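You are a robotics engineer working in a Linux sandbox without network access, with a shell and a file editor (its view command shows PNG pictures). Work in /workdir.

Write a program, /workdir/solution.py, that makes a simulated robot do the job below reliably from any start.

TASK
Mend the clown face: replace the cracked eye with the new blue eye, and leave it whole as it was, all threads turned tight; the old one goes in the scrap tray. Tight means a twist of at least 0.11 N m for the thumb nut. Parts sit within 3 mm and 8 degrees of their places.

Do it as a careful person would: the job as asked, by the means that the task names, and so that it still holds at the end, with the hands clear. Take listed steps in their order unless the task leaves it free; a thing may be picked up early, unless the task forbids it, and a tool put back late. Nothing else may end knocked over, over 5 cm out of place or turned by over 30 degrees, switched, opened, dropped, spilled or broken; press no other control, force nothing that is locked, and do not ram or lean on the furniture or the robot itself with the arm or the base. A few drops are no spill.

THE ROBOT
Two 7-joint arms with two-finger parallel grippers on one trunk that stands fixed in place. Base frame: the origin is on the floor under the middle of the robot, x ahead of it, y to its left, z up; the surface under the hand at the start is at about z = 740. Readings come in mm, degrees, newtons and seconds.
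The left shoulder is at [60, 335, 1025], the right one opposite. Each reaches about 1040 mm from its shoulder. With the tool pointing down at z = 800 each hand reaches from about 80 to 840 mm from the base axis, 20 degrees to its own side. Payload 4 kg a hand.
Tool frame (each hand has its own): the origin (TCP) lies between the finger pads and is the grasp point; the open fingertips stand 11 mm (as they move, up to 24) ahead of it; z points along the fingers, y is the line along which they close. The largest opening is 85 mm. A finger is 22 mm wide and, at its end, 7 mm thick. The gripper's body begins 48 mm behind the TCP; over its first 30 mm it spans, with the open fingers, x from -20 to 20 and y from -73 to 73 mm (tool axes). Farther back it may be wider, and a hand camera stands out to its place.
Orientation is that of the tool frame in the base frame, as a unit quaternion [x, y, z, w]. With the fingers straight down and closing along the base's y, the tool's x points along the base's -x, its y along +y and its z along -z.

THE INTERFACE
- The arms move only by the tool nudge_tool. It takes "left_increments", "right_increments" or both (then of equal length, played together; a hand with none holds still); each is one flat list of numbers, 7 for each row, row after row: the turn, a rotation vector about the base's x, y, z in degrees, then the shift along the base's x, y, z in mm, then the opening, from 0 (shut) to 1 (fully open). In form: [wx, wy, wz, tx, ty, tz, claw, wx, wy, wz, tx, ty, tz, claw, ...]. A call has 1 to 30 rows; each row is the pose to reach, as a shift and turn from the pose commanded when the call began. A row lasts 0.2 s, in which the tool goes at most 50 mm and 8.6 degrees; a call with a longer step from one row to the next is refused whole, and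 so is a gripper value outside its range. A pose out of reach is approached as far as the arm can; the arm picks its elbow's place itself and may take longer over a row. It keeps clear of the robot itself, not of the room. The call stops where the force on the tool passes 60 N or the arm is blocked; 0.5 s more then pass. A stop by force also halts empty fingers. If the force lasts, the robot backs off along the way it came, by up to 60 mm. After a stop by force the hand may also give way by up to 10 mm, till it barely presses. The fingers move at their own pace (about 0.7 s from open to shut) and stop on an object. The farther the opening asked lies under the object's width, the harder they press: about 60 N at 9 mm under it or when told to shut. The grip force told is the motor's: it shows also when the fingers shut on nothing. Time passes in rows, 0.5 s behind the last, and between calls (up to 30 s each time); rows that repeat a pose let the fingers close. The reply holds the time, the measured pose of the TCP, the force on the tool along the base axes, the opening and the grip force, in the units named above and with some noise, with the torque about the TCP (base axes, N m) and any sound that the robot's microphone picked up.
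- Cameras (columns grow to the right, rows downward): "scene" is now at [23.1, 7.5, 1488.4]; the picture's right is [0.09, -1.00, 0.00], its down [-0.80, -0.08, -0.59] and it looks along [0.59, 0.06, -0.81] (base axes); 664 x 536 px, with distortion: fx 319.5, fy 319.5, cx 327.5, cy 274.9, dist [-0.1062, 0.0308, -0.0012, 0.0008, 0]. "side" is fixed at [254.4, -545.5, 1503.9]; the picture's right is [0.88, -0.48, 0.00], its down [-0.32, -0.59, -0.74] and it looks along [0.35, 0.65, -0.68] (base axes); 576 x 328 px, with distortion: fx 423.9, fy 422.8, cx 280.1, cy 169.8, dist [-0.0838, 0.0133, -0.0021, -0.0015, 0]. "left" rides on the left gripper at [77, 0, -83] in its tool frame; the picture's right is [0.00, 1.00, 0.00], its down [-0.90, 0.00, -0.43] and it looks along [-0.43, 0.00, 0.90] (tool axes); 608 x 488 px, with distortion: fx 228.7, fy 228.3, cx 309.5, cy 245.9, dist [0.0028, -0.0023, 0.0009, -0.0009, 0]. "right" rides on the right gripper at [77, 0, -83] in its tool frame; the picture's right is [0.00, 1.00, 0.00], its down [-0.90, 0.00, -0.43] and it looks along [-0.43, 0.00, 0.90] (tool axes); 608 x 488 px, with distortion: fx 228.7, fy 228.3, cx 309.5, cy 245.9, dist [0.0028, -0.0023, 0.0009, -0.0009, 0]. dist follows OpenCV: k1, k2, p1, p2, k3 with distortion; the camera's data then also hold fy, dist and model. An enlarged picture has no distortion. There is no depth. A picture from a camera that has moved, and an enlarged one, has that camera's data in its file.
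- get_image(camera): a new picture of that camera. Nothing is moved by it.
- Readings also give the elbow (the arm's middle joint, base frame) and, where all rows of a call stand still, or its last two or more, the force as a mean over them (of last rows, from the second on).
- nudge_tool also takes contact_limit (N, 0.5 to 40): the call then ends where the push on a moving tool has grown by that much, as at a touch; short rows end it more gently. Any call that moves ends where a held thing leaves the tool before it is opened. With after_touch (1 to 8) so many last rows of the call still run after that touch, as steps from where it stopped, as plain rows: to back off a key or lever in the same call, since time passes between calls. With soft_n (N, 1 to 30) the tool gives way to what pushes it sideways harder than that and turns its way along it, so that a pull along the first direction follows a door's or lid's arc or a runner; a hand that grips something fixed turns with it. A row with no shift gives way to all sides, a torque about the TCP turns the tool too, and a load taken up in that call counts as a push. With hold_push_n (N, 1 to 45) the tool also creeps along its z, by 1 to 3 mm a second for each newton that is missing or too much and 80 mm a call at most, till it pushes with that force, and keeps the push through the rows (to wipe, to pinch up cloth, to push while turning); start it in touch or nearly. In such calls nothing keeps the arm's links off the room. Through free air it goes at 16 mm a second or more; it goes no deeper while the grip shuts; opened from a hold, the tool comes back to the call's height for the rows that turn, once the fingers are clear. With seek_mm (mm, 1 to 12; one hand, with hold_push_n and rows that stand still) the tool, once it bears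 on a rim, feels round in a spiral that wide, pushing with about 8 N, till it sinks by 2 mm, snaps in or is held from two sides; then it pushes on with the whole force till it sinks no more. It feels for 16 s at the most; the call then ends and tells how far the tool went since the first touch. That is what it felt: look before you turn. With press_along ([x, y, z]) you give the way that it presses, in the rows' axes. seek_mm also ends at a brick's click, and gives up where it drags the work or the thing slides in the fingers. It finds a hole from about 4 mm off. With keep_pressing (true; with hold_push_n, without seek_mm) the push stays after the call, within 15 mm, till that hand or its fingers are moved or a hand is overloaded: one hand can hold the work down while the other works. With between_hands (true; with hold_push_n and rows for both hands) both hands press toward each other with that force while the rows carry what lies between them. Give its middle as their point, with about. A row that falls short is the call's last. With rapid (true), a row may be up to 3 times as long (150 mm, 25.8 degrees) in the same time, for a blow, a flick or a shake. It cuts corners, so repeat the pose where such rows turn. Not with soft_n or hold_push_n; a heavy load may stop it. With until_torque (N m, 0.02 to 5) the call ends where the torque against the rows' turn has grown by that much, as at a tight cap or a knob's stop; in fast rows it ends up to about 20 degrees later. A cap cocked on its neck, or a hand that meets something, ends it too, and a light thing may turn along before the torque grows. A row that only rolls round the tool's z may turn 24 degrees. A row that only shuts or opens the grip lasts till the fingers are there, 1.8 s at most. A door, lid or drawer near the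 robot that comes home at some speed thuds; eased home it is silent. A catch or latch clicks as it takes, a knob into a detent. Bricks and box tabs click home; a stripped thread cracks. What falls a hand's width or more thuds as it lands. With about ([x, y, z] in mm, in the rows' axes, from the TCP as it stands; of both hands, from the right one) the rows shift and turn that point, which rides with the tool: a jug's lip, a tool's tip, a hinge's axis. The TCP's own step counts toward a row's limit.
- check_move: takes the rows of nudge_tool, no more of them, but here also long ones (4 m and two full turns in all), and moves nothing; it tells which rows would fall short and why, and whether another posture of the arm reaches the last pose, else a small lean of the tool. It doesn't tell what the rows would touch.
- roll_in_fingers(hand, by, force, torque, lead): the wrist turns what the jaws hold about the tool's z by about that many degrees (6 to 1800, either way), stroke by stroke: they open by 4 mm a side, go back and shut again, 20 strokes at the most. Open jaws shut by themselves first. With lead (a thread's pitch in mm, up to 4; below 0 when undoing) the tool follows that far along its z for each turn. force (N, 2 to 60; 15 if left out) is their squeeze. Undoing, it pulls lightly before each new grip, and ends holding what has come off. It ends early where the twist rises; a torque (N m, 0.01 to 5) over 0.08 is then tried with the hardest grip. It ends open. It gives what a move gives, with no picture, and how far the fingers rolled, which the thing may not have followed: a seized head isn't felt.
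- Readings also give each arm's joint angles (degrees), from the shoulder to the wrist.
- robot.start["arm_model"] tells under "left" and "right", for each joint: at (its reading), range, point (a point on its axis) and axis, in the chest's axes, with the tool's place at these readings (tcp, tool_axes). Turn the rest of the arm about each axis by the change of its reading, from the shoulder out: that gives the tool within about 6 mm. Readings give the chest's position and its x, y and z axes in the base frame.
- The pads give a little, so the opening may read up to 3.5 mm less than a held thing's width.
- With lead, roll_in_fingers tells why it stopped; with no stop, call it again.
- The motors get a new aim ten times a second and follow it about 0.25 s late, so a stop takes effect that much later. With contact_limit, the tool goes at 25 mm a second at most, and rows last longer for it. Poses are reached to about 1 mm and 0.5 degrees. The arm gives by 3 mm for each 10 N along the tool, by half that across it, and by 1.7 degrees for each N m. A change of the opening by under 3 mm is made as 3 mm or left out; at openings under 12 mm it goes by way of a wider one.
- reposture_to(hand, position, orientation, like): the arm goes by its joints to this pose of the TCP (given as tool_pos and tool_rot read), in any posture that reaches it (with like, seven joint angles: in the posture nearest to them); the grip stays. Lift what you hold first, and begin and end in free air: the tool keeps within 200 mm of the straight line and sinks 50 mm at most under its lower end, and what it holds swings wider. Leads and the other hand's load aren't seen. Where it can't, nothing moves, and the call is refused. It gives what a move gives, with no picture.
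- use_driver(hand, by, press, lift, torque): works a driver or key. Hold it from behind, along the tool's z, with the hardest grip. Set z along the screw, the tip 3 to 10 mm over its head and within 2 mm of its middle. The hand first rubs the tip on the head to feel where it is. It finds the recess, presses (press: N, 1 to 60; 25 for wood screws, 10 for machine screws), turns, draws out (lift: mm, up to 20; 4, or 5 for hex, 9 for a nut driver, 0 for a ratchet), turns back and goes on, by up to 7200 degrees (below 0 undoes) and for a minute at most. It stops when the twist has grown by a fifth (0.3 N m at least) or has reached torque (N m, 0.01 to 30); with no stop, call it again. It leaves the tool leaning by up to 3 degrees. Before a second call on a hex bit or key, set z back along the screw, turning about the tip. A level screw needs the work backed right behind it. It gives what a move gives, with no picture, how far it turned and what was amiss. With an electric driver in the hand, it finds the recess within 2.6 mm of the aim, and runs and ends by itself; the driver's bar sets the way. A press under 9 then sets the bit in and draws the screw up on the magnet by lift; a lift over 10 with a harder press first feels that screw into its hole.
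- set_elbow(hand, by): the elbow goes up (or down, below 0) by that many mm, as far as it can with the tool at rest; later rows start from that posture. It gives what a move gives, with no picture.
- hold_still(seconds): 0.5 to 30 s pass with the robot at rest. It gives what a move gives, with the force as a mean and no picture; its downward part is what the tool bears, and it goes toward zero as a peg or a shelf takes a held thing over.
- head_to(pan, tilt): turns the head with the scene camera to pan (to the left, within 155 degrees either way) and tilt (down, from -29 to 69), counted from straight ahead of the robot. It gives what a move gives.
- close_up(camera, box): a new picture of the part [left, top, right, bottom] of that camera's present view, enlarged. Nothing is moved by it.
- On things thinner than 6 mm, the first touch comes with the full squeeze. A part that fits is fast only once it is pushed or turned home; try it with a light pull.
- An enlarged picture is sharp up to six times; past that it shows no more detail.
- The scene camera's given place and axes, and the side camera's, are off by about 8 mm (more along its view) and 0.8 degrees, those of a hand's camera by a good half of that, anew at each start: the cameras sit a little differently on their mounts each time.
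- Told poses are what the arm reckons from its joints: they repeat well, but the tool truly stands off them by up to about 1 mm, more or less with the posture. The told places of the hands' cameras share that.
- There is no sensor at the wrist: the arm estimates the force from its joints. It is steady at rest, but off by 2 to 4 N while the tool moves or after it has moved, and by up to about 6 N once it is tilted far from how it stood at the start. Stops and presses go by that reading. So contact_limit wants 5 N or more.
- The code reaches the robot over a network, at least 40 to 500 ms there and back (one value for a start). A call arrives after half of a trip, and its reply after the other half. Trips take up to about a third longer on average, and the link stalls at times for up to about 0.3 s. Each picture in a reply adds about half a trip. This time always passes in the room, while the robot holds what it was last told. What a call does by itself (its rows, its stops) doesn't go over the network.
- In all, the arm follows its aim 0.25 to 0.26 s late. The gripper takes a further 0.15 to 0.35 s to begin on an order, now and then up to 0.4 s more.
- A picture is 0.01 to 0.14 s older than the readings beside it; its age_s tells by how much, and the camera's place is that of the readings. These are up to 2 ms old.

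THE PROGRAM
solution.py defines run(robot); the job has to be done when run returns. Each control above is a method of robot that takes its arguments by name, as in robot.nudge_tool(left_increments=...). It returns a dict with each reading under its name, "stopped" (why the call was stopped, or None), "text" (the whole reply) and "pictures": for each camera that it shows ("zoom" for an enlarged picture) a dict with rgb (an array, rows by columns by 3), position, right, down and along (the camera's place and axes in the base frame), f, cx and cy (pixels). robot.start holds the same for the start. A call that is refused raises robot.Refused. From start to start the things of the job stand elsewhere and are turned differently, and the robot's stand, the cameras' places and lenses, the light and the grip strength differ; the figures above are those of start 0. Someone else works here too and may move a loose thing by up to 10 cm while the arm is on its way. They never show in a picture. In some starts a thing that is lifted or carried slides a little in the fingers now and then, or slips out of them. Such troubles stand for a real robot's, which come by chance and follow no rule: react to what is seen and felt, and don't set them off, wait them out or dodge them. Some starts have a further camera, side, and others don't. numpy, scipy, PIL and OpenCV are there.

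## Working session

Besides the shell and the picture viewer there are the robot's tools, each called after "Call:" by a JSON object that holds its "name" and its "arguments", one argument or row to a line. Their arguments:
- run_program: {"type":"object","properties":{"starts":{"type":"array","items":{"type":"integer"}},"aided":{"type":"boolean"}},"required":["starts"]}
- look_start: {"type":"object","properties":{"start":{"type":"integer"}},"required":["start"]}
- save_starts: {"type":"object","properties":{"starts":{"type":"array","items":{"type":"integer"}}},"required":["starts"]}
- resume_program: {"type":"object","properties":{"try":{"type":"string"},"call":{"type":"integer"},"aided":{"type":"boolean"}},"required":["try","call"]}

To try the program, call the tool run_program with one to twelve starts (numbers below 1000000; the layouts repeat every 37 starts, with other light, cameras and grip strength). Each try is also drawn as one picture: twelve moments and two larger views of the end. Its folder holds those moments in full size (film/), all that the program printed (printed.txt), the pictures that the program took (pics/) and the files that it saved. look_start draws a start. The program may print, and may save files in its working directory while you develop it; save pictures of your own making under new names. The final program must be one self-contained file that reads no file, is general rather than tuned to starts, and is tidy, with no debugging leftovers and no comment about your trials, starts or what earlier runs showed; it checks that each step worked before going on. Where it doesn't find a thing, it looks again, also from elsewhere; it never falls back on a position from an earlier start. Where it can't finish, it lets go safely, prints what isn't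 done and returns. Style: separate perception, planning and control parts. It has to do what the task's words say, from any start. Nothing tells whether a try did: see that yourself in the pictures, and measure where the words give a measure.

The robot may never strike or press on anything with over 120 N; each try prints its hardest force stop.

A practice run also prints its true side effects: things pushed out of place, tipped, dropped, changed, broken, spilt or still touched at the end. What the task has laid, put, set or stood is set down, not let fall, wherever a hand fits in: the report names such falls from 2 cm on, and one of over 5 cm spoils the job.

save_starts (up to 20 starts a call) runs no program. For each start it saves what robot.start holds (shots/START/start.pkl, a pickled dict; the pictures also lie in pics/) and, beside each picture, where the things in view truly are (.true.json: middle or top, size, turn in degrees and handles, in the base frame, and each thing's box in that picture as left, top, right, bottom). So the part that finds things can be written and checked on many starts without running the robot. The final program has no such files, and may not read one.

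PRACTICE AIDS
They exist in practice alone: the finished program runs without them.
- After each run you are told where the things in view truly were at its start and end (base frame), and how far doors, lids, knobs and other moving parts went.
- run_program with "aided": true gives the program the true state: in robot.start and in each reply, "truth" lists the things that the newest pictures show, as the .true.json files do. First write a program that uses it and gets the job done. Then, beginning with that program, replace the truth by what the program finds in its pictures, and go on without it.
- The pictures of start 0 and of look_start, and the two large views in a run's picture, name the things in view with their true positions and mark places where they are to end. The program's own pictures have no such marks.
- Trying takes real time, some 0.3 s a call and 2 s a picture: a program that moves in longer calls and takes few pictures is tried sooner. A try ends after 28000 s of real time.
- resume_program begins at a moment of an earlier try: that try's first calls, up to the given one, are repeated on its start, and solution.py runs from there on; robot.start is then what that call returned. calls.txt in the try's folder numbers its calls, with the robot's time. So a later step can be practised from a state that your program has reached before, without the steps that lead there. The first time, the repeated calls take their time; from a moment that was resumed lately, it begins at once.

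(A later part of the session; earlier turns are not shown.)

Call:
{"name": "run_program", "arguments": {
  "starts": [0,1,3,5,6,8,9,10,11,12,15,17],
  "aided": true
}}

```text
start 0: the program ran to its end; ended at 929 s after 501 calls; force stops 0; side effects: none; picture: runs/025_start0/film.png
truly, at the start (base frame, mm): blue eye middle [614.0, -47.0, 804.0], turned -90.0 degrees; blue eye middle [492.0, 14.0, 757.0], turned 76.0 degrees; face plate middle [605.0, -65.0, 818.0], turned -90.0 degrees; cracked eye middle [614.0, -83.0, 804.0], turned -90.0 degrees; mend scrap top [593.0, 78.0, 744.0], turned -128.0 degrees; pinned hair strip middle [541.0, 254.0, 756.0], turned 0.0 degrees; pinned hair strip middle [485.0, 254.0, 756.0], turned 0.0 degrees; pinned hair strip middle [597.0, 254.0, 756.0], turned 0.0 degrees; scrap tray middle [593.0, 78.0, 751.0], turned -128.0 degrees; pinned hair strip middle [653.0, 254.0, 756.0], turned 0.0 degrees; pinned hair strip middle [709.0, 254.0, 756.0], turned 0.0 degrees; pinned hair strip middle [765.0, 254.0, 756.0], turned 0.0 degrees; leaflet middle [843.0, -70.0, 873.0], turned -84.0 degrees
truly, at the end (base frame, mm): blue eye middle [614.0, -47.0, 804.0], turned -90.0 degrees; blue eye middle [614.0, -83.0, 804.0], turned 67.0 degrees; eye clamp middle [602.0, -65.0, 798.0], turned -90.0 degrees; thumb nut middle [584.0, -65.0, 807.0], turned -132.0 degrees; face plate middle [552.0, -201.0, 760.0], turned -175.0 degrees; cracked eye middle [576.0, 73.0, 755.0], turned 85.0 degrees; mend scrap top [592.0, 79.0, 744.0], turned -128.0 degrees; pinned hair strip middle [485.0, 254.0, 756.0], turned 0.0 degrees; pinned hair strip middle [541.0, 254.0, 756.0], turned 0.0 degrees; pinned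 hair strip middle [597.0, 254.0, 756.0], turned 0.0 degrees; purple doll t-shirt middle [633.0, -552.0, 761.0], its own corners (two of the hem, then the upper outer ends) [[572.0, -631.0, 742.0], [622.0, -616.0, 762.0], [727.0, -631.0, 743.0], [596.0, -459.0, 741.0]], the middle of its top edge [720.0, -581.0, 748.0], 26% lying open; doll eye box middle [485.0, 670.0, 748.0], turned -6.0 degrees; pinned hair strip middle [653.0, 254.0, 756.0], turned 0.0 degrees
Gave up: the face plate is nowhere to be seen. Not done: snapping the face plate on; making sure that the cracked eye is in the tray.

start 1: the program ran to its end; ended at 503 s after 235 calls; force stops 0; side effects: mend eye old was dropped, not set down; picture: runs/025_start1/film.png
truly, at the start (base frame, mm): blue eye middle [664.0, 103.0, 804.0], turned -90.0 degrees; blue eye middle [697.0, -62.0, 757.0], turned -16.0 degrees; face plate middle [655.0, 85.0, 818.0], turned -90.0 degrees; mend scrap top [656.0, 232.0, 744.0], turned 53.0 degrees; pinned hair strip middle [535.0, 404.0, 756.0], turned 0.0 degrees; scrap tray middle [656.0, 232.0, 751.0], turned 53.0 degrees; pinned hair strip middle [591.0, 404.0, 756.0], turned 0.0 degrees
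truly, at the end (base frame, mm): blue eye middle [664.0, 103.0, 804.0], turned -90.0 degrees; blue eye middle [821.0, 67.0, 751.0], turned -143.0 degrees; eye clamp middle [462.0, -39.0, 744.0], turned -43.0 degrees; thumb nut middle [635.0, -35.0, 745.0], turned -13.0 degrees; face plate middle [485.0, 85.0, 766.0], turned -90.0 degrees; cracked eye middle [658.0, 259.0, 755.0], turned 35.0 degrees; mend scrap top [655.0, 234.0, 744.0], turned 53.0 degrees; pinned hair strip middle [535.0, 404.0, 756.0], turned 0.0 degrees; pinned hair strip middle [591.0, 404.0, 756.0], turned 0.0 degrees; pinned hair strip middle [647.0, 404.0, 756.0], turned 0.0 degrees; purple doll t-shirt middle [683.0, -402.0, 761.0], its own corners (two of the hem, then the upper outer ends) [[622.0, -481.0, 742.0], [672.0, -466.0, 762.0], [777.0, -481.0, 743.0], [646.0, -309.0, 741.0]], the middle of its top edge [770.0, -431.0, 748.0], 26% lying open
Gave up: the new eye is nowhere to be seen. Not done: putting in the new eye; putting the eye clamp back; turning the thumb nut tight; snapping the face plate on; making sure that the cracked eye is in the tray.

start 3: the program ran to its end; ended at 707 s after 376 calls; force stops 0; side effects: none; picture: runs/025_start3/film.png
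truly, at the start (base frame, mm): blue eye middle [664.0, 3.0, 804.0], turned -90.0 degrees; blue eye middle [529.0, 108.0, 757.0], turned -92.0 degrees; face plate middle [655.0, -15.0, 818.0], turned -90.0 degrees; mend scrap top [504.0, -57.0, 744.0], turned 33.0 degrees; scrap tray middle [504.0, -57.0, 751.0], turned 33.0 degrees; pinned hair strip middle [535.0, 304.0, 756.0], turned 0.0 degrees; pinned hair strip middle [591.0, 304.0, 756.0], turned 0.0 degrees; pinned hair strip middle [647.0, 304.0, 756.0], turned 0.0 degrees
truly, at the end (base frame, mm): blue eye middle [664.0, 3.0, 804.0], turned -90.0 degrees; blue eye middle [664.0, -33.0, 804.0], turned -141.0 degrees; face plate middle [655.0, -15.0, 818.0], turned -90.0 degrees; cracked eye middle [503.0, -57.0, 761.0], turned -38.0 degrees; mend scrap top [504.0, -57.0, 744.0], turned 33.0 degrees; pinned hair strip middle [535.0, 304.0, 756.0], turned 0.0 degrees; pinned hair strip middle [591.0, 304.0, 756.0], turned 0.0 degrees; pinned hair strip middle [647.0, 304.0, 756.0], turned 0.0 degrees
The clown face is mended, and the cracked eye is in the scrap tray.

start 5: the program ran to its end; ended at 645 s after 346 calls; force stops 0; side effects: none; picture: runs/025_start5/film.png
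truly, at the start (base frame, mm): blue eye middle [614.0, -47.0, 804.0], turned -90.0 degrees; blue eye middle [495.0, -12.0, 757.0], turned 64.0 degrees; face plate middle [605.0, -65.0, 818.0], turned -90.0 degrees; cracked eye middle [614.0, -83.0, 804.0], turned -90.0 degrees; mend scrap top [588.0, 87.0, 744.0], turned -121.0 degrees; pinned hair strip middle [541.0, 254.0, 756.0], turned 0.0 degrees; pinned hair strip middle [485.0, 254.0, 756.0], turned 0.0 degrees; scrap tray middle [588.0, 87.0, 751.0], turned -121.0 degrees; pinned hair strip middle [597.0, 254.0, 756.0], turned 0.0 degrees; pinned hair strip middle [653.0, 254.0, 756.0], turned 0.0 degrees; pinned hair strip middle [709.0, 254.0, 756.0], turned 0.0 degrees; pinned hair strip middle [765.0, 254.0, 756.0], turned 0.0 degrees; leaflet middle [816.0, -118.0, 873.0], turned -89.0 degrees
truly, at the end (base frame, mm): blue eye middle [614.0, -47.0, 804.0], turned -90.0 degrees; blue eye middle [614.0, -83.0, 804.0], turned -1.0 degrees; face plate middle [605.0, -65.0, 818.0], turned -90.0 degrees; cracked eye middle [588.0, 87.0, 761.0], turned -40.0 degrees; mend scrap top [588.0, 87.0, 744.0], turned -121.0 degrees; pinned hair strip middle [485.0, 254.0, 756.0], turned 0.0 degrees; pinned hair strip middle [541.0, 254.0, 756.0], turned 0.0 degrees; pinned hair strip middle [597.0, 254.0, 756.0], turned 0.0 degrees; purple doll t-shirt middle [633.0, -552.0, 761.0], its own corners (two of the hem, then the upper outer ends) [[572.0, -631.0, 742.0], [622.0, -616.0, 762.0], [727.0, -631.0, 743.0], [596.0, -459.0, 741.0]], the middle of its top edge [720.0, -581.0, 748.0], 26% lying open; doll eye box middle [485.0, 670.0, 748.0], turned -6.0 degrees; pinned hair strip middle [653.0, 254.0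, 756.0], turned 0.0 degrees
The clown face is mended, and the cracked eye is in the scrap tray.

start 6: the program ran to its end; ended at 508 s after 292 calls; force stops 0; side effects: none; picture: runs/025_start6/film.png
truly, at the start (base frame, mm): blue eye middle [678.0, 204.0, 757.0], turned 167.0 degrees; face plate middle [655.0, 35.0, 818.0], turned -90.0 degrees; cracked eye middle [664.0, 17.0, 804.0], turned -90.0 degrees; mend scrap top [540.0, 98.0, 744.0], turned -101.0 degrees; pinned hair strip middle [535.0, 354.0, 756.0], turned 0.0 degrees; pinned hair strip middle [591.0, 354.0, 756.0], turned 0.0 degrees; pinned hair strip middle [647.0, 354.0, 756.0], turned 0.0 degrees; scrap tray middle [540.0, 98.0, 751.0], turned -101.0 degrees; pinned hair strip middle [703.0, 354.0, 756.0], turned 0.0 degrees; pinned hair strip middle [759.0, 354.0, 756.0], turned 0.0 degrees; pinned hair strip middle [815.0, 354.0, 756.0], turned 0.0 degrees
truly, at the end (base frame, mm): blue eye middle [664.0, 53.0, 804.0], turned -90.0 degrees; blue eye middle [664.0, 17.0, 804.0], turned -133.0 degrees; eye clamp middle [467.0, -70.0, 744.0], turned -8.0 degrees; thumb nut middle [623.0, 181.0, 745.0], turned -154.0 degrees; face plate middle [535.0, -106.0, 766.0], turned -91.0 degrees; cracked eye middle [541.0, 99.0, 761.0], turned -151.0 degrees; mend scrap top [541.0, 99.0, 744.0], turned -101.0 degrees; pinned hair strip middle [535.0, 354.0, 756.0], turned 0.0 degrees; pinned hair strip middle [591.0, 354.0, 756.0], turned 0.0 degrees; pinned hair strip middle [647.0, 354.0, 756.0], turned 0.0 degrees; purple doll t-shirt middle [683.0, -452.0, 761.0], its own corners (two of the hem, then the upper outer ends) [[622.0, -531.0, 742.0], [672.0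, -516.0, 762.0], [777.0, -531.0, 743.0], [646.0, -359.0, 741.0]], the middle of its top edge [770.0, -481.0, 748.0], 26% lying open
Gave up: the hand cannot get at the eye clamp. Not done: putting the eye clamp back; turning the thumb nut tight; snapping the face plate on; making sure that the cracked eye is in the tray.

start 8: the program ran to its end; ended at 445 s after 246 calls; force stops 0; side effects: none; picture: runs/025_start8/film.png
truly, at the start (base frame, mm): blue eye middle [664.0, 3.0, 804.0], turned -90.0 degrees; blue eye middle [763.0, -31.0, 757.0], turned -134.0 degrees; face plate middle [655.0, -15.0, 818.0], turned -90.0 degrees; cracked eye middle [664.0, -33.0, 804.0], turned -90.0 degrees; mend scrap top [666.0, 123.0, 744.0], turned -51.0 degrees; pinned hair strip middle [535.0, 304.0, 756.0], turned 0.0 degrees; pinned hair strip middle [591.0, 304.0, 756.0], turned 0.0 degrees; scrap tray middle [666.0, 123.0, 751.0], turned -51.0 degrees; pinned hair strip middle [647.0, 304.0, 756.0], turned 0.0 degrees; pinned hair strip middle [703.0, 304.0, 756.0], turned 0.0 degrees
truly, at the end (base frame, mm): blue eye middle [664.0, 3.0, 804.0], turned -90.0 degrees; blue eye middle [842.0, -381.0, 751.0], turned -170.0 degrees; eye clamp middle [537.0, 104.0, 744.0], turned -93.0 degrees; thumb nut middle [525.0, -15.0, 745.0], turned -143.0 degrees; face plate middle [654.0, -174.0, 766.0], turned -90.0 degrees; cracked eye middle [668.0, 125.0, 761.0], turned -32.0 degrees; mend scrap top [666.0, 123.0, 744.0], turned -51.0 degrees; pinned hair strip middle [535.0, 304.0, 756.0], turned 0.0 degrees; pinned hair strip middle [591.0, 304.0, 756.0], turned 0.0 degrees; pinned hair strip middle [647.0, 304.0, 756.0], turned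 0.0 degrees
Gave up: the new eye is nowhere to be seen. Not done: putting in the new eye; putting the eye clamp back; turning the thumb nut tight; snapping the face plate on; making sure that the cracked eye is in the tray.

start 9: the program ran to its end; ended at 474 s after 215 calls; force stops 0; side effects: none; picture: runs/025_start9/film.png
truly, at the start (base frame, mm): blue eye middle [614.0, 3.0, 804.0], turned -90.0 degrees; blue eye middle [627.0, 150.0, 757.0], turned -8.0 degrees; face plate middle [605.0, -15.0, 818.0], turned -90.0 degrees; cracked eye middle [614.0, -33.0, 804.0], turned -90.0 degrees; mend scrap top [582.0, -158.0, 744.0], turned -146.0 degrees; pinned hair strip middle [485.0, 304.0, 756.0], turned 0.0 degrees; pinned hair strip middle [541.0, 304.0, 756.0], turned 0.0 degrees; pinned hair strip middle [597.0, 304.0, 756.0], turned 0.0 degrees; pinned hair strip middle [653.0, 304.0, 756.0], turned 0.0 degrees; pinned hair strip middle [709.0, 304.0, 756.0], turned 0.0 degrees; pinned hair strip middle [765.0, 304.0, 756.0], turned 0.0 degrees; scrap tray middle [582.0, -158.0, 751.0], turned -146.0 degrees; leaflet middle [778.0, -42.0, 873.0], turned -89.0 degrees
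truly, at the end (base frame, mm): blue eye middle [614.0, 3.0, 804.0], turned -90.0 degrees; blue eye middle [627.0, 150.0, 757.0], turned -8.0 degrees; eye clamp middle [431.0, 53.0, 760.0], turned -158.0 degrees; thumb nut middle [575.0, 105.0, 745.0], turned -176.0 degrees; face plate middle [434.0, -14.0, 766.0], turned -90.0 degrees; cracked eye middle [614.0, -33.0, 804.0], turned -90.0 degrees; mend scrap top [582.0, -158.0, 744.0], turned -146.0 degrees; pinned hair strip middle [485.0, 304.0, 756.0], turned 0.0 degrees; pinned hair strip middle [541.0, 304.0, 756.0], turned 0.0 degrees; pinned hair strip middle [597.0, 304.0, 756.0], turned 0.0 degrees; purple doll t-shirt middle [633.0, -502.0, 761.0], its own corners (two of the hem, then the upper outer ends) [[572.0, -581.0, 742.0], [622.0, -566.0, 762.0], [727.0, -581.0, 743.0], [596.0, -409.0, 741.0]], the middle of its top edge [720.0, -531.0, 748.0], 26% lying open; pinned hair strip middle [653.0, 304.0, 756.0], turned 0.0 degrees
Gave up: the eye clamp is nowhere to be seen. Not done: taking off the eye clamp; putting the cracked eye into the scrap tray; putting in the new eye; putting the eye clamp back; turning the thumb nut tight; snapping the face plate on; making sure that the cracked eye is in the tray.

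start 10: the program ran to its end; ended at 820 s after 506 calls; force stops 0; side effects: none; picture: runs/025_start10/film.png
truly, at the start (base frame, mm): blue eye middle [664.0, 3.0, 804.0], turned -90.0 degrees; blue eye middle [724.0, 62.0, 757.0], turned 105.0 degrees; face plate middle [655.0, -15.0, 818.0], turned -90.0 degrees; mend scrap top [484.0, -22.0, 744.0], turned -51.0 degrees; scrap tray middle [484.0, -22.0, 751.0], turned -51.0 degrees; pinned hair strip middle [535.0, 304.0, 756.0], turned 0.0 degrees; pinned hair strip middle [591.0, 304.0, 756.0], turned 0.0 degrees; pinned hair strip middle [647.0, 304.0, 756.0], turned 0.0 degrees; leaflet middle [895.0, -136.0, 873.0], turned -102.0 degrees
truly, at the end (base frame, mm): blue eye middle [664.0, 3.0, 804.0], turned -90.0 degrees; blue eye middle [664.0, -33.0, 804.0], turned -145.0 degrees; face plate middle [655.0, -15.0, 818.0], turned -90.0 degrees; cracked eye middle [483.0, -22.0, 761.0], turned -41.0 degrees; mend scrap top [484.0, -22.0, 744.0], turned -51.0 degrees; pinned hair strip middle [535.0, 304.0, 756.0], turned 0.0 degrees; pinned hair strip middle [591.0, 304.0, 756.0], turned 0.0 degrees; pinned hair strip middle [647.0, 304.0, 756.0], turned 0.0 degrees
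The clown face is mended, and the cracked eye is in the scrap tray.

start 11: the program ran to its end; ended at 771 s after 457 calls; force stops 0; side effects: none; picture: runs/025_start11/film.png
truly, at the start (base frame, mm): blue eye middle [664.0, 53.0, 804.0], turned -90.0 degrees; blue eye middle [512.0, 83.0, 757.0], turned -32.0 degrees; face plate middle [655.0, 35.0, 818.0], turned -90.0 degrees; cracked eye middle [664.0, 17.0, 804.0], turned -90.0 degrees; mend scrap top [489.0, -28.0, 744.0], turned -100.0 degrees; pinned hair strip middle [535.0, 354.0, 756.0], turned 0.0 degrees; pinned hair strip middle [591.0, 354.0, 756.0], turned 0.0 degrees; pinned hair strip middle [647.0, 354.0, 756.0], turned 0.0 degrees; scrap tray middle [489.0, -28.0, 751.0], turned -100.0 degrees; pinned hair strip middle [703.0, 354.0, 756.0], turned 0.0 degrees; pinned hair strip middle [759.0, 354.0, 756.0], turned 0.0 degrees; pinned hair strip middle [815.0, 354.0, 756.0], turned 0.0 degrees
truly, at the end (base frame, mm): blue eye middle [664.0, 53.0, 804.0], turned -90.0 degrees; blue eye middle [664.0, 18.0, 804.0], turned 76.0 degrees; face plate middle [655.0, 35.0, 818.0], turned -89.0 degrees; cracked eye middle [490.0, -28.0, 761.0], turned -158.0 degrees; mend scrap top [489.0, -28.0, 744.0], turned -100.0 degrees; pinned hair strip middle [535.0, 354.0, 756.0], turned 0.0 degrees; pinned hair strip middle [591.0, 354.0, 756.0], turned 0.0 degrees; pinned hair strip middle [647.0, 354.0, 756.0], turned 0.0 degrees; purple doll t-shirt middle [683.0, -452.0, 761.0], its own corners (two of the hem, then the upper outer ends) [[622.0, -531.0, 742.0], [672.0, -516.0, 762.0], [777.0, -531.0, 743.0], [646.0, -359.0, 741.0]], the middle of its top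 edge [770.0, -481.0, 748.0], 26% lying open
The clown face is mended, and the cracked eye is in the scrap tray.

start 12: the program ran to its end; ended at 484 s after 291 calls; force stops 0; side effects: mend eye old was dropped, not set down; picture: runs/025_start12/film.png
truly, at the start (base frame, mm): blue eye middle [664.0, 103.0, 804.0], turned -90.0 degrees; blue eye middle [750.0, 124.0, 757.0], turned -104.0 degrees; face plate middle [655.0, 85.0, 818.0], turned -90.0 degrees; cracked eye middle [664.0, 67.0, 804.0], turned -90.0 degrees; mend scrap top [621.0, -55.0, 744.0], turned -114.0 degrees; pinned hair strip middle [535.0, 404.0, 756.0], turned 0.0 degrees; pinned hair strip middle [591.0, 404.0, 756.0], turned 0.0 degrees; pinned hair strip middle [647.0, 404.0, 756.0], turned 0.0 degrees; pinned hair strip middle [703.0, 404.0, 756.0], turned 0.0 degrees; scrap tray middle [621.0, -55.0, 751.0], turned -114.0 degrees; pinned hair strip middle [759.0, 404.0, 756.0], turned 0.0 degrees
truly, at the end (base frame, mm): 
Gave up: the cracked eye is nowhere to be seen. Not done: putting the cracked eye into the scrap tray; putting in the new eye; putting the eye clamp back; turning the thumb nut tight; snapping the face plate on; making sure that the cracked eye is in the tray.

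start 15: the program ran to its end; ended at 770 s after 466 calls; force stops 0; side effects: none; picture: runs/025_start15/film.png
truly, at the start (base frame, mm): blue eye middle [633.0, 118.0, 757.0], turned 6.0 degrees; face plate middle [605.0, 35.0, 818.0], turned -90.0 degrees; cracked eye middle [614.0, 17.0, 804.0], turned -90.0 degrees; mend scrap top [595.0, -158.0, 744.0], turned -97.0 degrees; pinned hair strip middle [485.0, 354.0, 756.0], turned 0.0 degrees; scrap tray middle [595.0, -158.0, 751.0], turned -97.0 degrees; pinned hair strip middle [541.0, 354.0, 756.0], turned 0.0 degrees; pinned hair strip middle [597.0, 354.0, 756.0], turned 0.0 degrees
truly, at the end (base frame, mm): blue eye middle [614.0, 54.0, 804.0], turned -90.0 degrees; blue eye middle [614.0, 18.0, 804.0], turned 29.0 degrees; eye clamp middle [488.0, 80.0, 760.0], turned -179.0 degrees; thumb nut middle [577.0, 131.0, 745.0], turned 177.0 degrees; face plate middle [435.0, 35.0, 766.0], turned -89.0 degrees; cracked eye middle [597.0, -169.0, 755.0], turned -26.0 degrees; mend scrap top [596.0, -159.0, 744.0], turned -97.0 degrees; pinned hair strip middle [485.0, 354.0, 756.0], turned 0.0 degrees; pinned hair strip middle [541.0, 354.0, 756.0], turned 0.0 degrees; pinned hair strip middle [597.0, 354.0, 756.0], turned 0.0 degrees; purple doll t-shirt middle [633.0, -452.0, 761.0], its own corners (two of the hem, then the upper outer ends) [[572.0, -531.0, 742.0], [622.0, -516.0, 762.0], [727.0, -531.0, 743.0], [596.0, -359.0, 741.0]], the middle of its top edge [720.0, -481.0, 748.0], 26% lying open; pinned hair strip middle [653.0, 354.0, 756.0], turned 0.0 degrees
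Gave up: the eye clamp is nowhere to be seen. Not done: putting the eye clamp back; turning the thumb nut tight; snapping the face plate on; making sure that the cracked eye is in the tray.

start 17: the program ran to its end; ended at 665 s after 416 calls; force stops 0; side effects: none; picture: runs/025_start17/film.png
truly, at the start (base frame, mm): blue eye middle [664.0, 3.0, 804.0], turned -90.0 degrees; blue eye middle [592.0, 114.0, 757.0], turned 88.0 degrees; face plate middle [655.0, -15.0, 818.0], turned -90.0 degrees; cracked eye middle [664.0, -33.0, 804.0], turned -90.0 degrees; mend scrap top [654.0, -190.0, 744.0], turned -65.0 degrees; pinned hair strip middle [535.0, 304.0, 756.0], turned 0.0 degrees; pinned hair strip middle [591.0, 304.0, 756.0], turned 0.0 degrees; pinned hair strip middle [647.0, 304.0, 756.0], turned 0.0 degrees; scrap tray middle [654.0, -190.0, 751.0], turned -65.0 degrees; pinned hair strip middle [703.0, 304.0, 756.0], turned 0.0 degrees; pinned hair strip middle [759.0, 304.0, 756.0], turned 0.0 degrees; purple doll t-shirt middle [683.0, -502.0, 761.0], its own corners (two of the hem, then the upper outer ends) [[622.0, -581.0, 742.0], [672.0, -566.0, 762.0], [777.0, -581.0, 743.0], [646.0, -409.0, 741.0]], the middle of its top edge [770.0, -531.0, 748.0], 26% lying open; pinned hair strip middle [815.0, 304.0, 756.0], turned 0.0 degrees
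truly, at the end (base frame, mm): blue eye middle [664.0, 4.0, 804.0], turned -96.0 degrees; blue eye middle [664.0, -32.0, 804.0], turned -167.0 degrees; eye clamp middle [499.0, 58.0, 744.0], turned -160.0 degrees; thumb nut middle [569.0, -110.0, 749.0], turned 125.0 degrees; face plate middle [485.0, -14.0, 766.0], turned -91.0 degrees; cracked eye middle [655.0, -190.0, 761.0], turned -35.0 degrees; mend scrap top [654.0, -190.0, 744.0], turned -65.0 degrees; pinned hair strip middle [535.0, 304.0, 756.0], turned 0.0 degrees; pinned hair strip middle [591.0, 304.0, 756.0], turned 0.0 degrees; pinned hair strip middle [647.0, 304.0, 756.0], turned 0.0 degrees
Gave up: the hand cannot get at the eye clamp. Not done: putting the eye clamp back; turning the thumb nut tight; snapping the face plate on; making sure that the cracked eye is in the tray.
```

```bash
cd /workdir && python3 dev/sm.py 025 -s | cut -c1-220
```

```text
## 025_start0 [ 929 c501]  Gave up: the face plate is nowhere to be cal 0.97 snap  | pPa0.2 nPa0.2 n_F2.9 n_F-1.4 cPa0.1 eSe-0.8 cSe-0.0 nPa2.9 nSe-1.6 | 11/-0.19 11/-0.22 10/-0.2 13/-0.17
      [ 0 c0] INJECT plan 0 [('overturn', 1), ('drop', 'cracked eye', 'Scrap', 0.86), ('drop', 'new eye', 'Seat', 0.44), ('drop', 'face plate', 'Seat', 0.7)]
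      66c54 slid face plate Hold(0.90 pinch[ 0.03 -0.1  15.99] swing1.6) err[ 0.9 -0.3  0.1] yaw-89.0 tilt1
      [ 235 c118] INJECT overturn
      [ 283 c156] INJECT done
      [ 321 c188] INJECT drop ('drop', 'cracked eye', 'Scrap', 0.86) [596.4 54. 875.3]
      [ 322 c189] > nudge_tool heard: thud [596.4, 54.0, 875.4] F [0.7, -1.2, 0.0] Tz 0.01 o 29.9 g 0.1 yaw -7.6
      [ 324 c190] !! SETBACK the part slipped out of the fingers (injected)
      [ 350 c210] INJECT drop ('drop', 'new eye', 'Seat', 0.44) [545. -28.2 869.2]
      [ 353 c212] !! SETBACK the part slipped out of the fingers (injected)
## 025_start1 [ 503 c235]  Gave up: the new eye is nowhere to be se cal 0.99 snap  | pPa0.1 nPa0.7 |
      [ 0 c0] INJECT plan 1 [('drop', 'eye clamp', 'Parking', 0.73), ('drop', 'cracked eye', 'Scrap', 0.46), ('drop', 'new eye', 'Seat', 0.42), ('drop', 'eye clamp', 'Seat', 0.
      78c46 low refine face plate 0.59
      [ 297 c129] INJECT drop ('drop', 'eye clamp', 'Parking', 0.73) [550.7 -4.2 856.5]
      [ 302 c131] !! SETBACK the part slipped out of the fingers (injected)
      [ 336 c150] INJECT drop ('drop', 'cracked eye', 'Scrap', 0.46) [660.1 141.3 872. ]
      [ 340 c152] !! SETBACK the part slipped out of the fingers (injected)
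      [ 374 c171] INJECT drop ('drop', 'new eye', 'Seat', 0.42) [681.9 -10.5 854.2]
      [ 378 c173] !! SETBACK the part slipped out of the fingers (injected)
      [ 390 c181] !! SETBACK there is no room to look
## 025_start3 [ 706 c376]  The clown face is mended, and the cracke cal 0.97 snap 17.6N g24.3 | pPa0.1 cPa-0.1 eSc0.4 eSe-0.1 cSe-0.3 nPa-0.0 nSe-1.6 pSe-0.7 | 40/-0.25 0/-0.05 2/-0.09 3/-0.12 5/-0.13
      [ 0 c0] INJECT plan 3 [('drop', 'thumb nut', 'Parking', 0.6), ('drop', 'eye clamp', 'Seat', 0.52), ('drop', 'thumb nut', 'Seat', 0.15)]
      72c54 slid face plate Hold(0.94 pinch[ 0.25  0.09 16.09] swing1.5) err[-0.2  0.1  0.3] yaw-90.0 tilt1
      [ 256 c114] INJECT drop ('drop', 'thumb nut', 'Parking', 0.6) [609.4 59.5 851. ]
      [ 259 c116] !! SETBACK the part slipped out of the fingers (injected)
      [ 359 c193] INJECT drop ('drop', 'eye clamp', 'Seat', 0.52) [573.7 -97.5 850.4]
      [ 362 c195] !! SETBACK the part slipped out of the fingers (injected)
      [ 415 c231] INJECT drop ('drop', 'thumb nut', 'Seat', 0.15) [612.4 49.8 838.5]
      [ 418 c233] !! SETBACK the part slipped out of the fingers (injected)
      [ 446 c251] > nudge_tool right hand out of reach, approached as far as the arm can: row 3 (row 3: joint 4 at its end (1 is at the shoulder) [648.4, 108.0, 780.6] F [0.6, 
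## 025_start5 [ 645 c346]  The clown face is mended, and the cracke cal 0.97 snap 26.2N g36.0 | pPa-0.2 nPa-0.1 cPa-0.1 eSc-0.6 eSe-0.4 cSe-0.0 nSe-0.8 pSe-0.6 | 18/0.11 21/-0.17 1/-0.21 2/-0.02 2/0.03
      [ 0 c0] INJECT plan 5 [('drop', 'cracked eye', 'Scrap', 0.74), ('drop', 'new eye', 'Seat', 0.17)]
      71c54 slid face plate Hold(0.92 pinch[ 0.32  0.01 16.35] swing1.8) err[ 0.7 -0.2  0.2] yaw-90.0 tilt1
      [ 308 c156] INJECT drop ('drop', 'cracked eye', 'Scrap', 0.74) [594.5 42.8 874.6]
      [ 310 c158] !! SETBACK the part slipped out of the fingers (injected)
      [ 366 c194] INJECT drop ('drop', 'new eye', 'Seat', 0.17) [516.6 -25.4 869.4]
      [ 369 c196] !! SETBACK the part slipped out of the fingers (injected)
## 025_start6 [ 508 c292]  Gave up: the hand cannot get at the eye  cal 0.99 snap  | pPa-0.2 eSc0.2 eSe-0.2 |
      [ 0 c0] INJECT plan 6 [('drop', 'thumb nut', 'Parking', 0.32), ('drop', 'eye clamp', 'Parking', 0.62), ('drop', 'eye clamp', 'Seat', 0.27)]
      69c54 slid face plate Hold(0.86 pinch[ 0.29  0.08 16.71] swing3.3) err[1.1 0.3 0.7] yaw-90.0 tilt3
      [ 237 c116] INJECT drop ('drop', 'thumb nut', 'Parking', 0.32) [638.1 67.7 856.9]
      [ 240 c118] !! SETBACK the part slipped out of the fingers (injected)
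      245c122 low refine thumb nut 0.37
      [ 269 c140] INJECT drop ('drop', 'eye clamp', 'Parking', 0.62) [506. 10.3 856.2]
      [ 272 c142] !! SETBACK the part slipped out of the fingers (injected)
      [ 346 c199] INJECT drop ('drop', 'eye clamp', 'Seat', 0.27) [498.9 19.8 838.5]
      [ 349 c201] !! SETBACK the part slipped out of the fingers (injected)
## 025_start8 [ 445 c246]  Gave up: the new eye is nowhere to be se cal 0.96 snap  | pPa0.1 nPa-0.3 cPa-0.0 eSc0.9 |
      [ 0 c0] INJECT plan 8 [('drop', 'cracked eye', 'Scrap', 0.71), ('drop', 'new eye', 'Seat', 0.77), ('drop', 'eye clamp', 'Seat', 0.76), ('drop', 'thumb nut', 'Seat', 0.4)]
      69c54 slid face plate Hold(0.94 pinch[-0.12  0.11 16.58] swing-0.0) err[1.2 0.5 0.4] yaw-88.0 tilt3
      [ 301 c154] INJECT drop ('drop', 'cracked eye', 'Scrap', 0.71) [650.2 79.6 873.2]
      [ 303 c155] > nudge_tool heard: thud [651.2, 79.5, 873.5] F [1.2, -0.1, 0.3] Tz 0.05 o 30.4 g 0.1 yaw -17.3
      [ 304 c156] !! SETBACK the part slipped out of the fingers (injected)
      339c174 low refine scrap tray 0.41
      342c178 slid cracked eye Hold(0.90 pinch[ 0.43  0.12 16.38] swing-14.8) err[-0.7  0.1 -0.2] yaw-31.0 tilt0
      [ 366 c195] INJECT drop ('drop', 'new eye', 'Seat', 0.77) [686.2 -31.1 849.5]
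      [ 369 c197] !! SETBACK the part slipped out of the fingers (injected)
## 025_start9 [ 474 c215]  Gave up: the eye clamp is nowhere to be  cal 0.97 snap  | pPa0.4 nPa0.7 |
      [ 0 c0] INJECT plan 9 [('drop', 'eye clamp', 'Parking', 0.42), ('drop', 'cracked eye', 'Scrap', 0.31), ('drop', 'new eye', 'Seat', 0.18), ('drop', 'thumb nut', 'Seat', 0.
      [ 258 c132] INJECT drop ('drop', 'eye clamp', 'Parking', 0.42) [538.8 34.6 857. ]
      [ 261 c134] !! SETBACK the part slipped out of the fingers (injected)
      272c143 low recognise eye clamp 0.21
      311c150 low recognise eye clamp 0.16
      [ 351 c157] > nudge_tool right hand out of reach, approached as far as the arm can: row 8 (row 8: the arm would meet the other arm [457.6, 279.3, 939.3] F [0.7, 0.8, -1.0
      [ 352 c158] > nudge_tool right hand out of reach, approached as far as the arm can: row 1 (row 1: the arm would meet the other arm [457.1, 279.6, 939.8] F [1.0, 1.1, 1.0]
      [ 352 c158] !! SETBACK the arm does not reach that far
      [ 353 c159] > nudge_tool right hand out of reach, approached as far as the arm can: row 1 (row 1: the arm would meet the other arm [457.1, 279.7, 939.8] F [1.1, 1.0, 0.8]
## 025_start10 [ 820 c506]  The clown face is mended, and the cracke cal 0.98 snap 30.4N g35.2 | pPa0.4 cPa-0.1 eSc0.4 eSe-0.3 cSe0.1 nPa0.1 nSe-0.8 pSe-0.5 | 24/-0.17 24/-0.17 0/-0.04 1/-0.35 1/-0.17
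      [ 0 c0] INJECT plan 10 [('drop', 'thumb nut', 'Parking', 0.79), ('drop', 'new eye', 'Seat', 0.53), ('drop', 'eye clamp', 'Seat', 0.9), ('drop', 'thumb nut', 'Seat', 0.31)
      [ 12 c12] !! SETBACK that is not the face
      69c62 slid face plate Hold(0.85 pinch[-0.35  0.1  17.  ] swing3.1) err[0.7 0.7 0.1] yaw-89.0 tilt3
      [ 242 c122] INJECT drop ('drop', 'thumb nut', 'Parking', 0.79) [603. 82. 852.]
      [ 243 c123] > nudge_tool heard: thud [603.0, 82.0, 852.2] F [-1.8, -0.2, -0.7] Tz -0.07 o 30.4 g 0.0 yaw -0.1
      [ 245 c124] !! SETBACK the part slipped out of the fingers (injected)
      [ 313 c184] !! SETBACK the part slipped out of the fingers
      [ 362 c223] INJECT drop ('drop', 'eye clamp', 'Seat', 0.9) [622.2 -1.5 856.5]
      [ 365 c225] !! SETBACK the part slipped out of the fingers (injected)
## 025_start11 [ 771 c457]  The clown face is mended, and the cracke cal 0.98 snap 32.2N g43.1 | pPa0.2 nPa-0.7 n_F-0.5 nPa1.4 cPa-0.1 eSc-0.1 ePa-0.1 eSe-0.5 cSe0.4 nSe-0.4 pSe-0.6 | 10/-0.38 9/-0.25 7/-0.47 8/-0.21
      [ 0 c0] INJECT plan 11 [('overturn', 1), ('drop', 'cracked eye', 'Scrap', 0.4), ('drop', 'new eye', 'Seat', 0.63), ('drop', 'eye clamp', 'Seat', 0.57)]
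      64c54 slid face plate Hold(0.91 pinch[ 0.2  -0.06 16.67] swing1.4) err[0.8 0.4 0.9] yaw-90.0 tilt2
      [ 254 c126] INJECT overturn
      [ 282 c147] > check_move left hand would fall short: row 1, 2, 3, 4, 5, 6, 7, 8, 9 (row 1: joint 6, 7 at its end (1 is at the shoulder)
      304c163 slid thumb nut Hold(0.91 pinch[ 7.77  0.05 28.89] swing127.5) err[-1.2 -0.4 -0.3] yaw-113.0 tilt179
      [ 304 c163] !! SETBACK the thumb nut cannot be put down as it is held
      [ 318 c172] > nudge_tool left hand out of reach, approached as far as the arm can: row 3 (row 3: joint 6 at its end (1 is at the shoulder) [628.6, 178.4, 808.5] F [1.5, -
      [ 319 c173] > nudge_tool left hand out of reach, approached as far as the arm can: row 2 (row 2: joint 6 at its end (1 is at the shoulder) [628.2, 178.2, 807.9] F [0.4, -
      [ 319 c173] !! SETBACK the arm does not reach that far
## 025_start12 [ 484 c291]  Gave up: the cracked eye is nowhere to b cal 0.99 snap  | pPa-0.2 |
      [ 0 c0] INJECT plan 12 [('drop', 'thumb nut', 'Parking', 0.46), ('drop', 'eye clamp', 'Parking', 0.19), ('drop', 'cracked eye', 'Scrap', 0.33), ('drop', 'new eye', 'Seat'
      [ 231 c112] INJECT drop ('drop', 'thumb nut', 'Parking', 0.46) [643.9 142.6 857.5]
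      [ 234 c114] !! SETBACK the part slipped out of the fingers (injected)
      [ 259 c134] INJECT drop ('drop', 'eye clamp', 'Parking', 0.19) [651.1 110.6 857.1]
      [ 263 c136] !! SETBACK the part slipped out of the fingers (injected)
      267c140 low refine eye clamp 0.34
      [ 292 c157] INJECT drop ('drop', 'cracked eye', 'Scrap', 0.33) [649. 25.9 865.3]
      [ 295 c159] !! SETBACK the part slipped out of the fingers (injected)
      [ 332 c188] !! SETBACK there is no room to look
## 025_start15 [ 770 c466]  Gave up: the eye clamp is nowhere to be  cal 0.97 snap  | pPa-0.0 ePa14.2 eSc0.4 eSe17.5 eSe-0.4 |
      [ 0 c0] INJECT plan 15 [('drop', 'thumb nut', 'Parking', 0.78), ('drop', 'eye clamp', 'Parking', 0.69), ('drop', 'cracked eye', 'Scrap', 0.41), ('drop', 'new eye', 'Seat'
      [ 216 c113] INJECT drop ('drop', 'thumb nut', 'Parking', 0.78) [577.8 131.5 857.4]
      [ 219 c115] !! SETBACK the part slipped out of the fingers (injected)
      [ 243 c135] INJECT drop ('drop', 'eye clamp', 'Parking', 0.69) [506.8 116.3 857.3]
      [ 246 c137] !! SETBACK the part slipped out of the fingers (injected)
      [ 270 c156] INJECT drop ('drop', 'cracked eye', 'Scrap', 0.41) [600.5 -56.5 863.7]
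      [ 273 c158] !! SETBACK the part slipped out of the fingers (injected)
      337c207 low refine cracked eye 0.13
      [ 337 c207] !! SETBACK the cracked eye is not where it should be
## 025_start17 [ 665 c416]  Gave up: the hand cannot get at the eye  cal 0.97 snap  | pPa0.6 eSc0.4 ePa14.4 ePa0.6 eSe-0.0 |
      [ 0 c0] INJECT plan 17 [('drop', 'thumb nut', 'Parking', 0.5), ('drop', 'eye clamp', 'Parking', 0.49), ('drop', 'new eye', 'Seat', 0.7), ('drop', 'eye clamp', 'Seat', 0.2
      64c54 slid face plate Hold(0.92 pinch[ 0.78  0.08 16.23] swing3.1) err[0.8 0.  0.2] yaw-89.0 tilt2
      [ 238 c114] INJECT drop ('drop', 'thumb nut', 'Parking', 0.5) [598.8 -69.6 851.6]
      [ 241 c116] !! SETBACK the part slipped out of the fingers (injected)
      [ 266 c136] INJECT drop ('drop', 'eye clamp', 'Parking', 0.49) [560.1 48. 856. ]
      [ 269 c138] !! SETBACK the part slipped out of the fingers (injected)
      [ 319 c178] INJECT drop ('drop', 'new eye', 'Seat', 0.7) [642. 11.6 869.1]
      [ 322 c180] !! SETBACK the part slipped out of the fingers (injected)
      [ 335 c191] !! SETBACK there is no room to look
('recognise', 'cracked eye') 8 [0.78 0.82 0.9  0.92]
('recognise', 'eye clamp') 38 [0.13 0.16 0.9  0.93]
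('recognise', 'face plate') 6 [0.16 0.16 0.17 0.18]
('recognise', 'new eye') 23 [0.   0.24 0.92 0.95]
('recognise', 'scrap tray') 12 [0.5  0.61 0.7  0.74]
('recognise', 'thumb nut') 12 [0.82 0.84 0.87 0.9 ]
('refine', 'cracked eye') 56 [0.13 0.76 0.88 0.91]
('refine', 'eye clamp') 73 [0.31 0.69 0.85 0.94]
('refine', 'face plate') 52 [0.59 0.71 0.77 0.82]
('refine', 'good eye') 20 [0.88 0.92 0.95 0.95]
('refine', 'new eye') 52 [0.33 0.8  0.92 0.95]
('refine', 'scrap tray') 12 [0.41 0.5  0.67 0.78]
('refine', 'thumb nut') 82 [0.37 0.72 0.82 0.86]
('take_hold', 'cracked eye') 16 [0.85 0.86 0.86 0.88]
('take_hold', 'eye clamp') 23 [0.81 0.87 0.9  0.92]
('take_hold', 'face plate') 18 [0.64 0.65 0.69 0.7 ]
('take_hold', 'new eye') 20 [0.44 0.78 0.86 0.9 ]
('take_hold', 'thumb nut') 26 [0.7  0.76 0.9  0.92]
```

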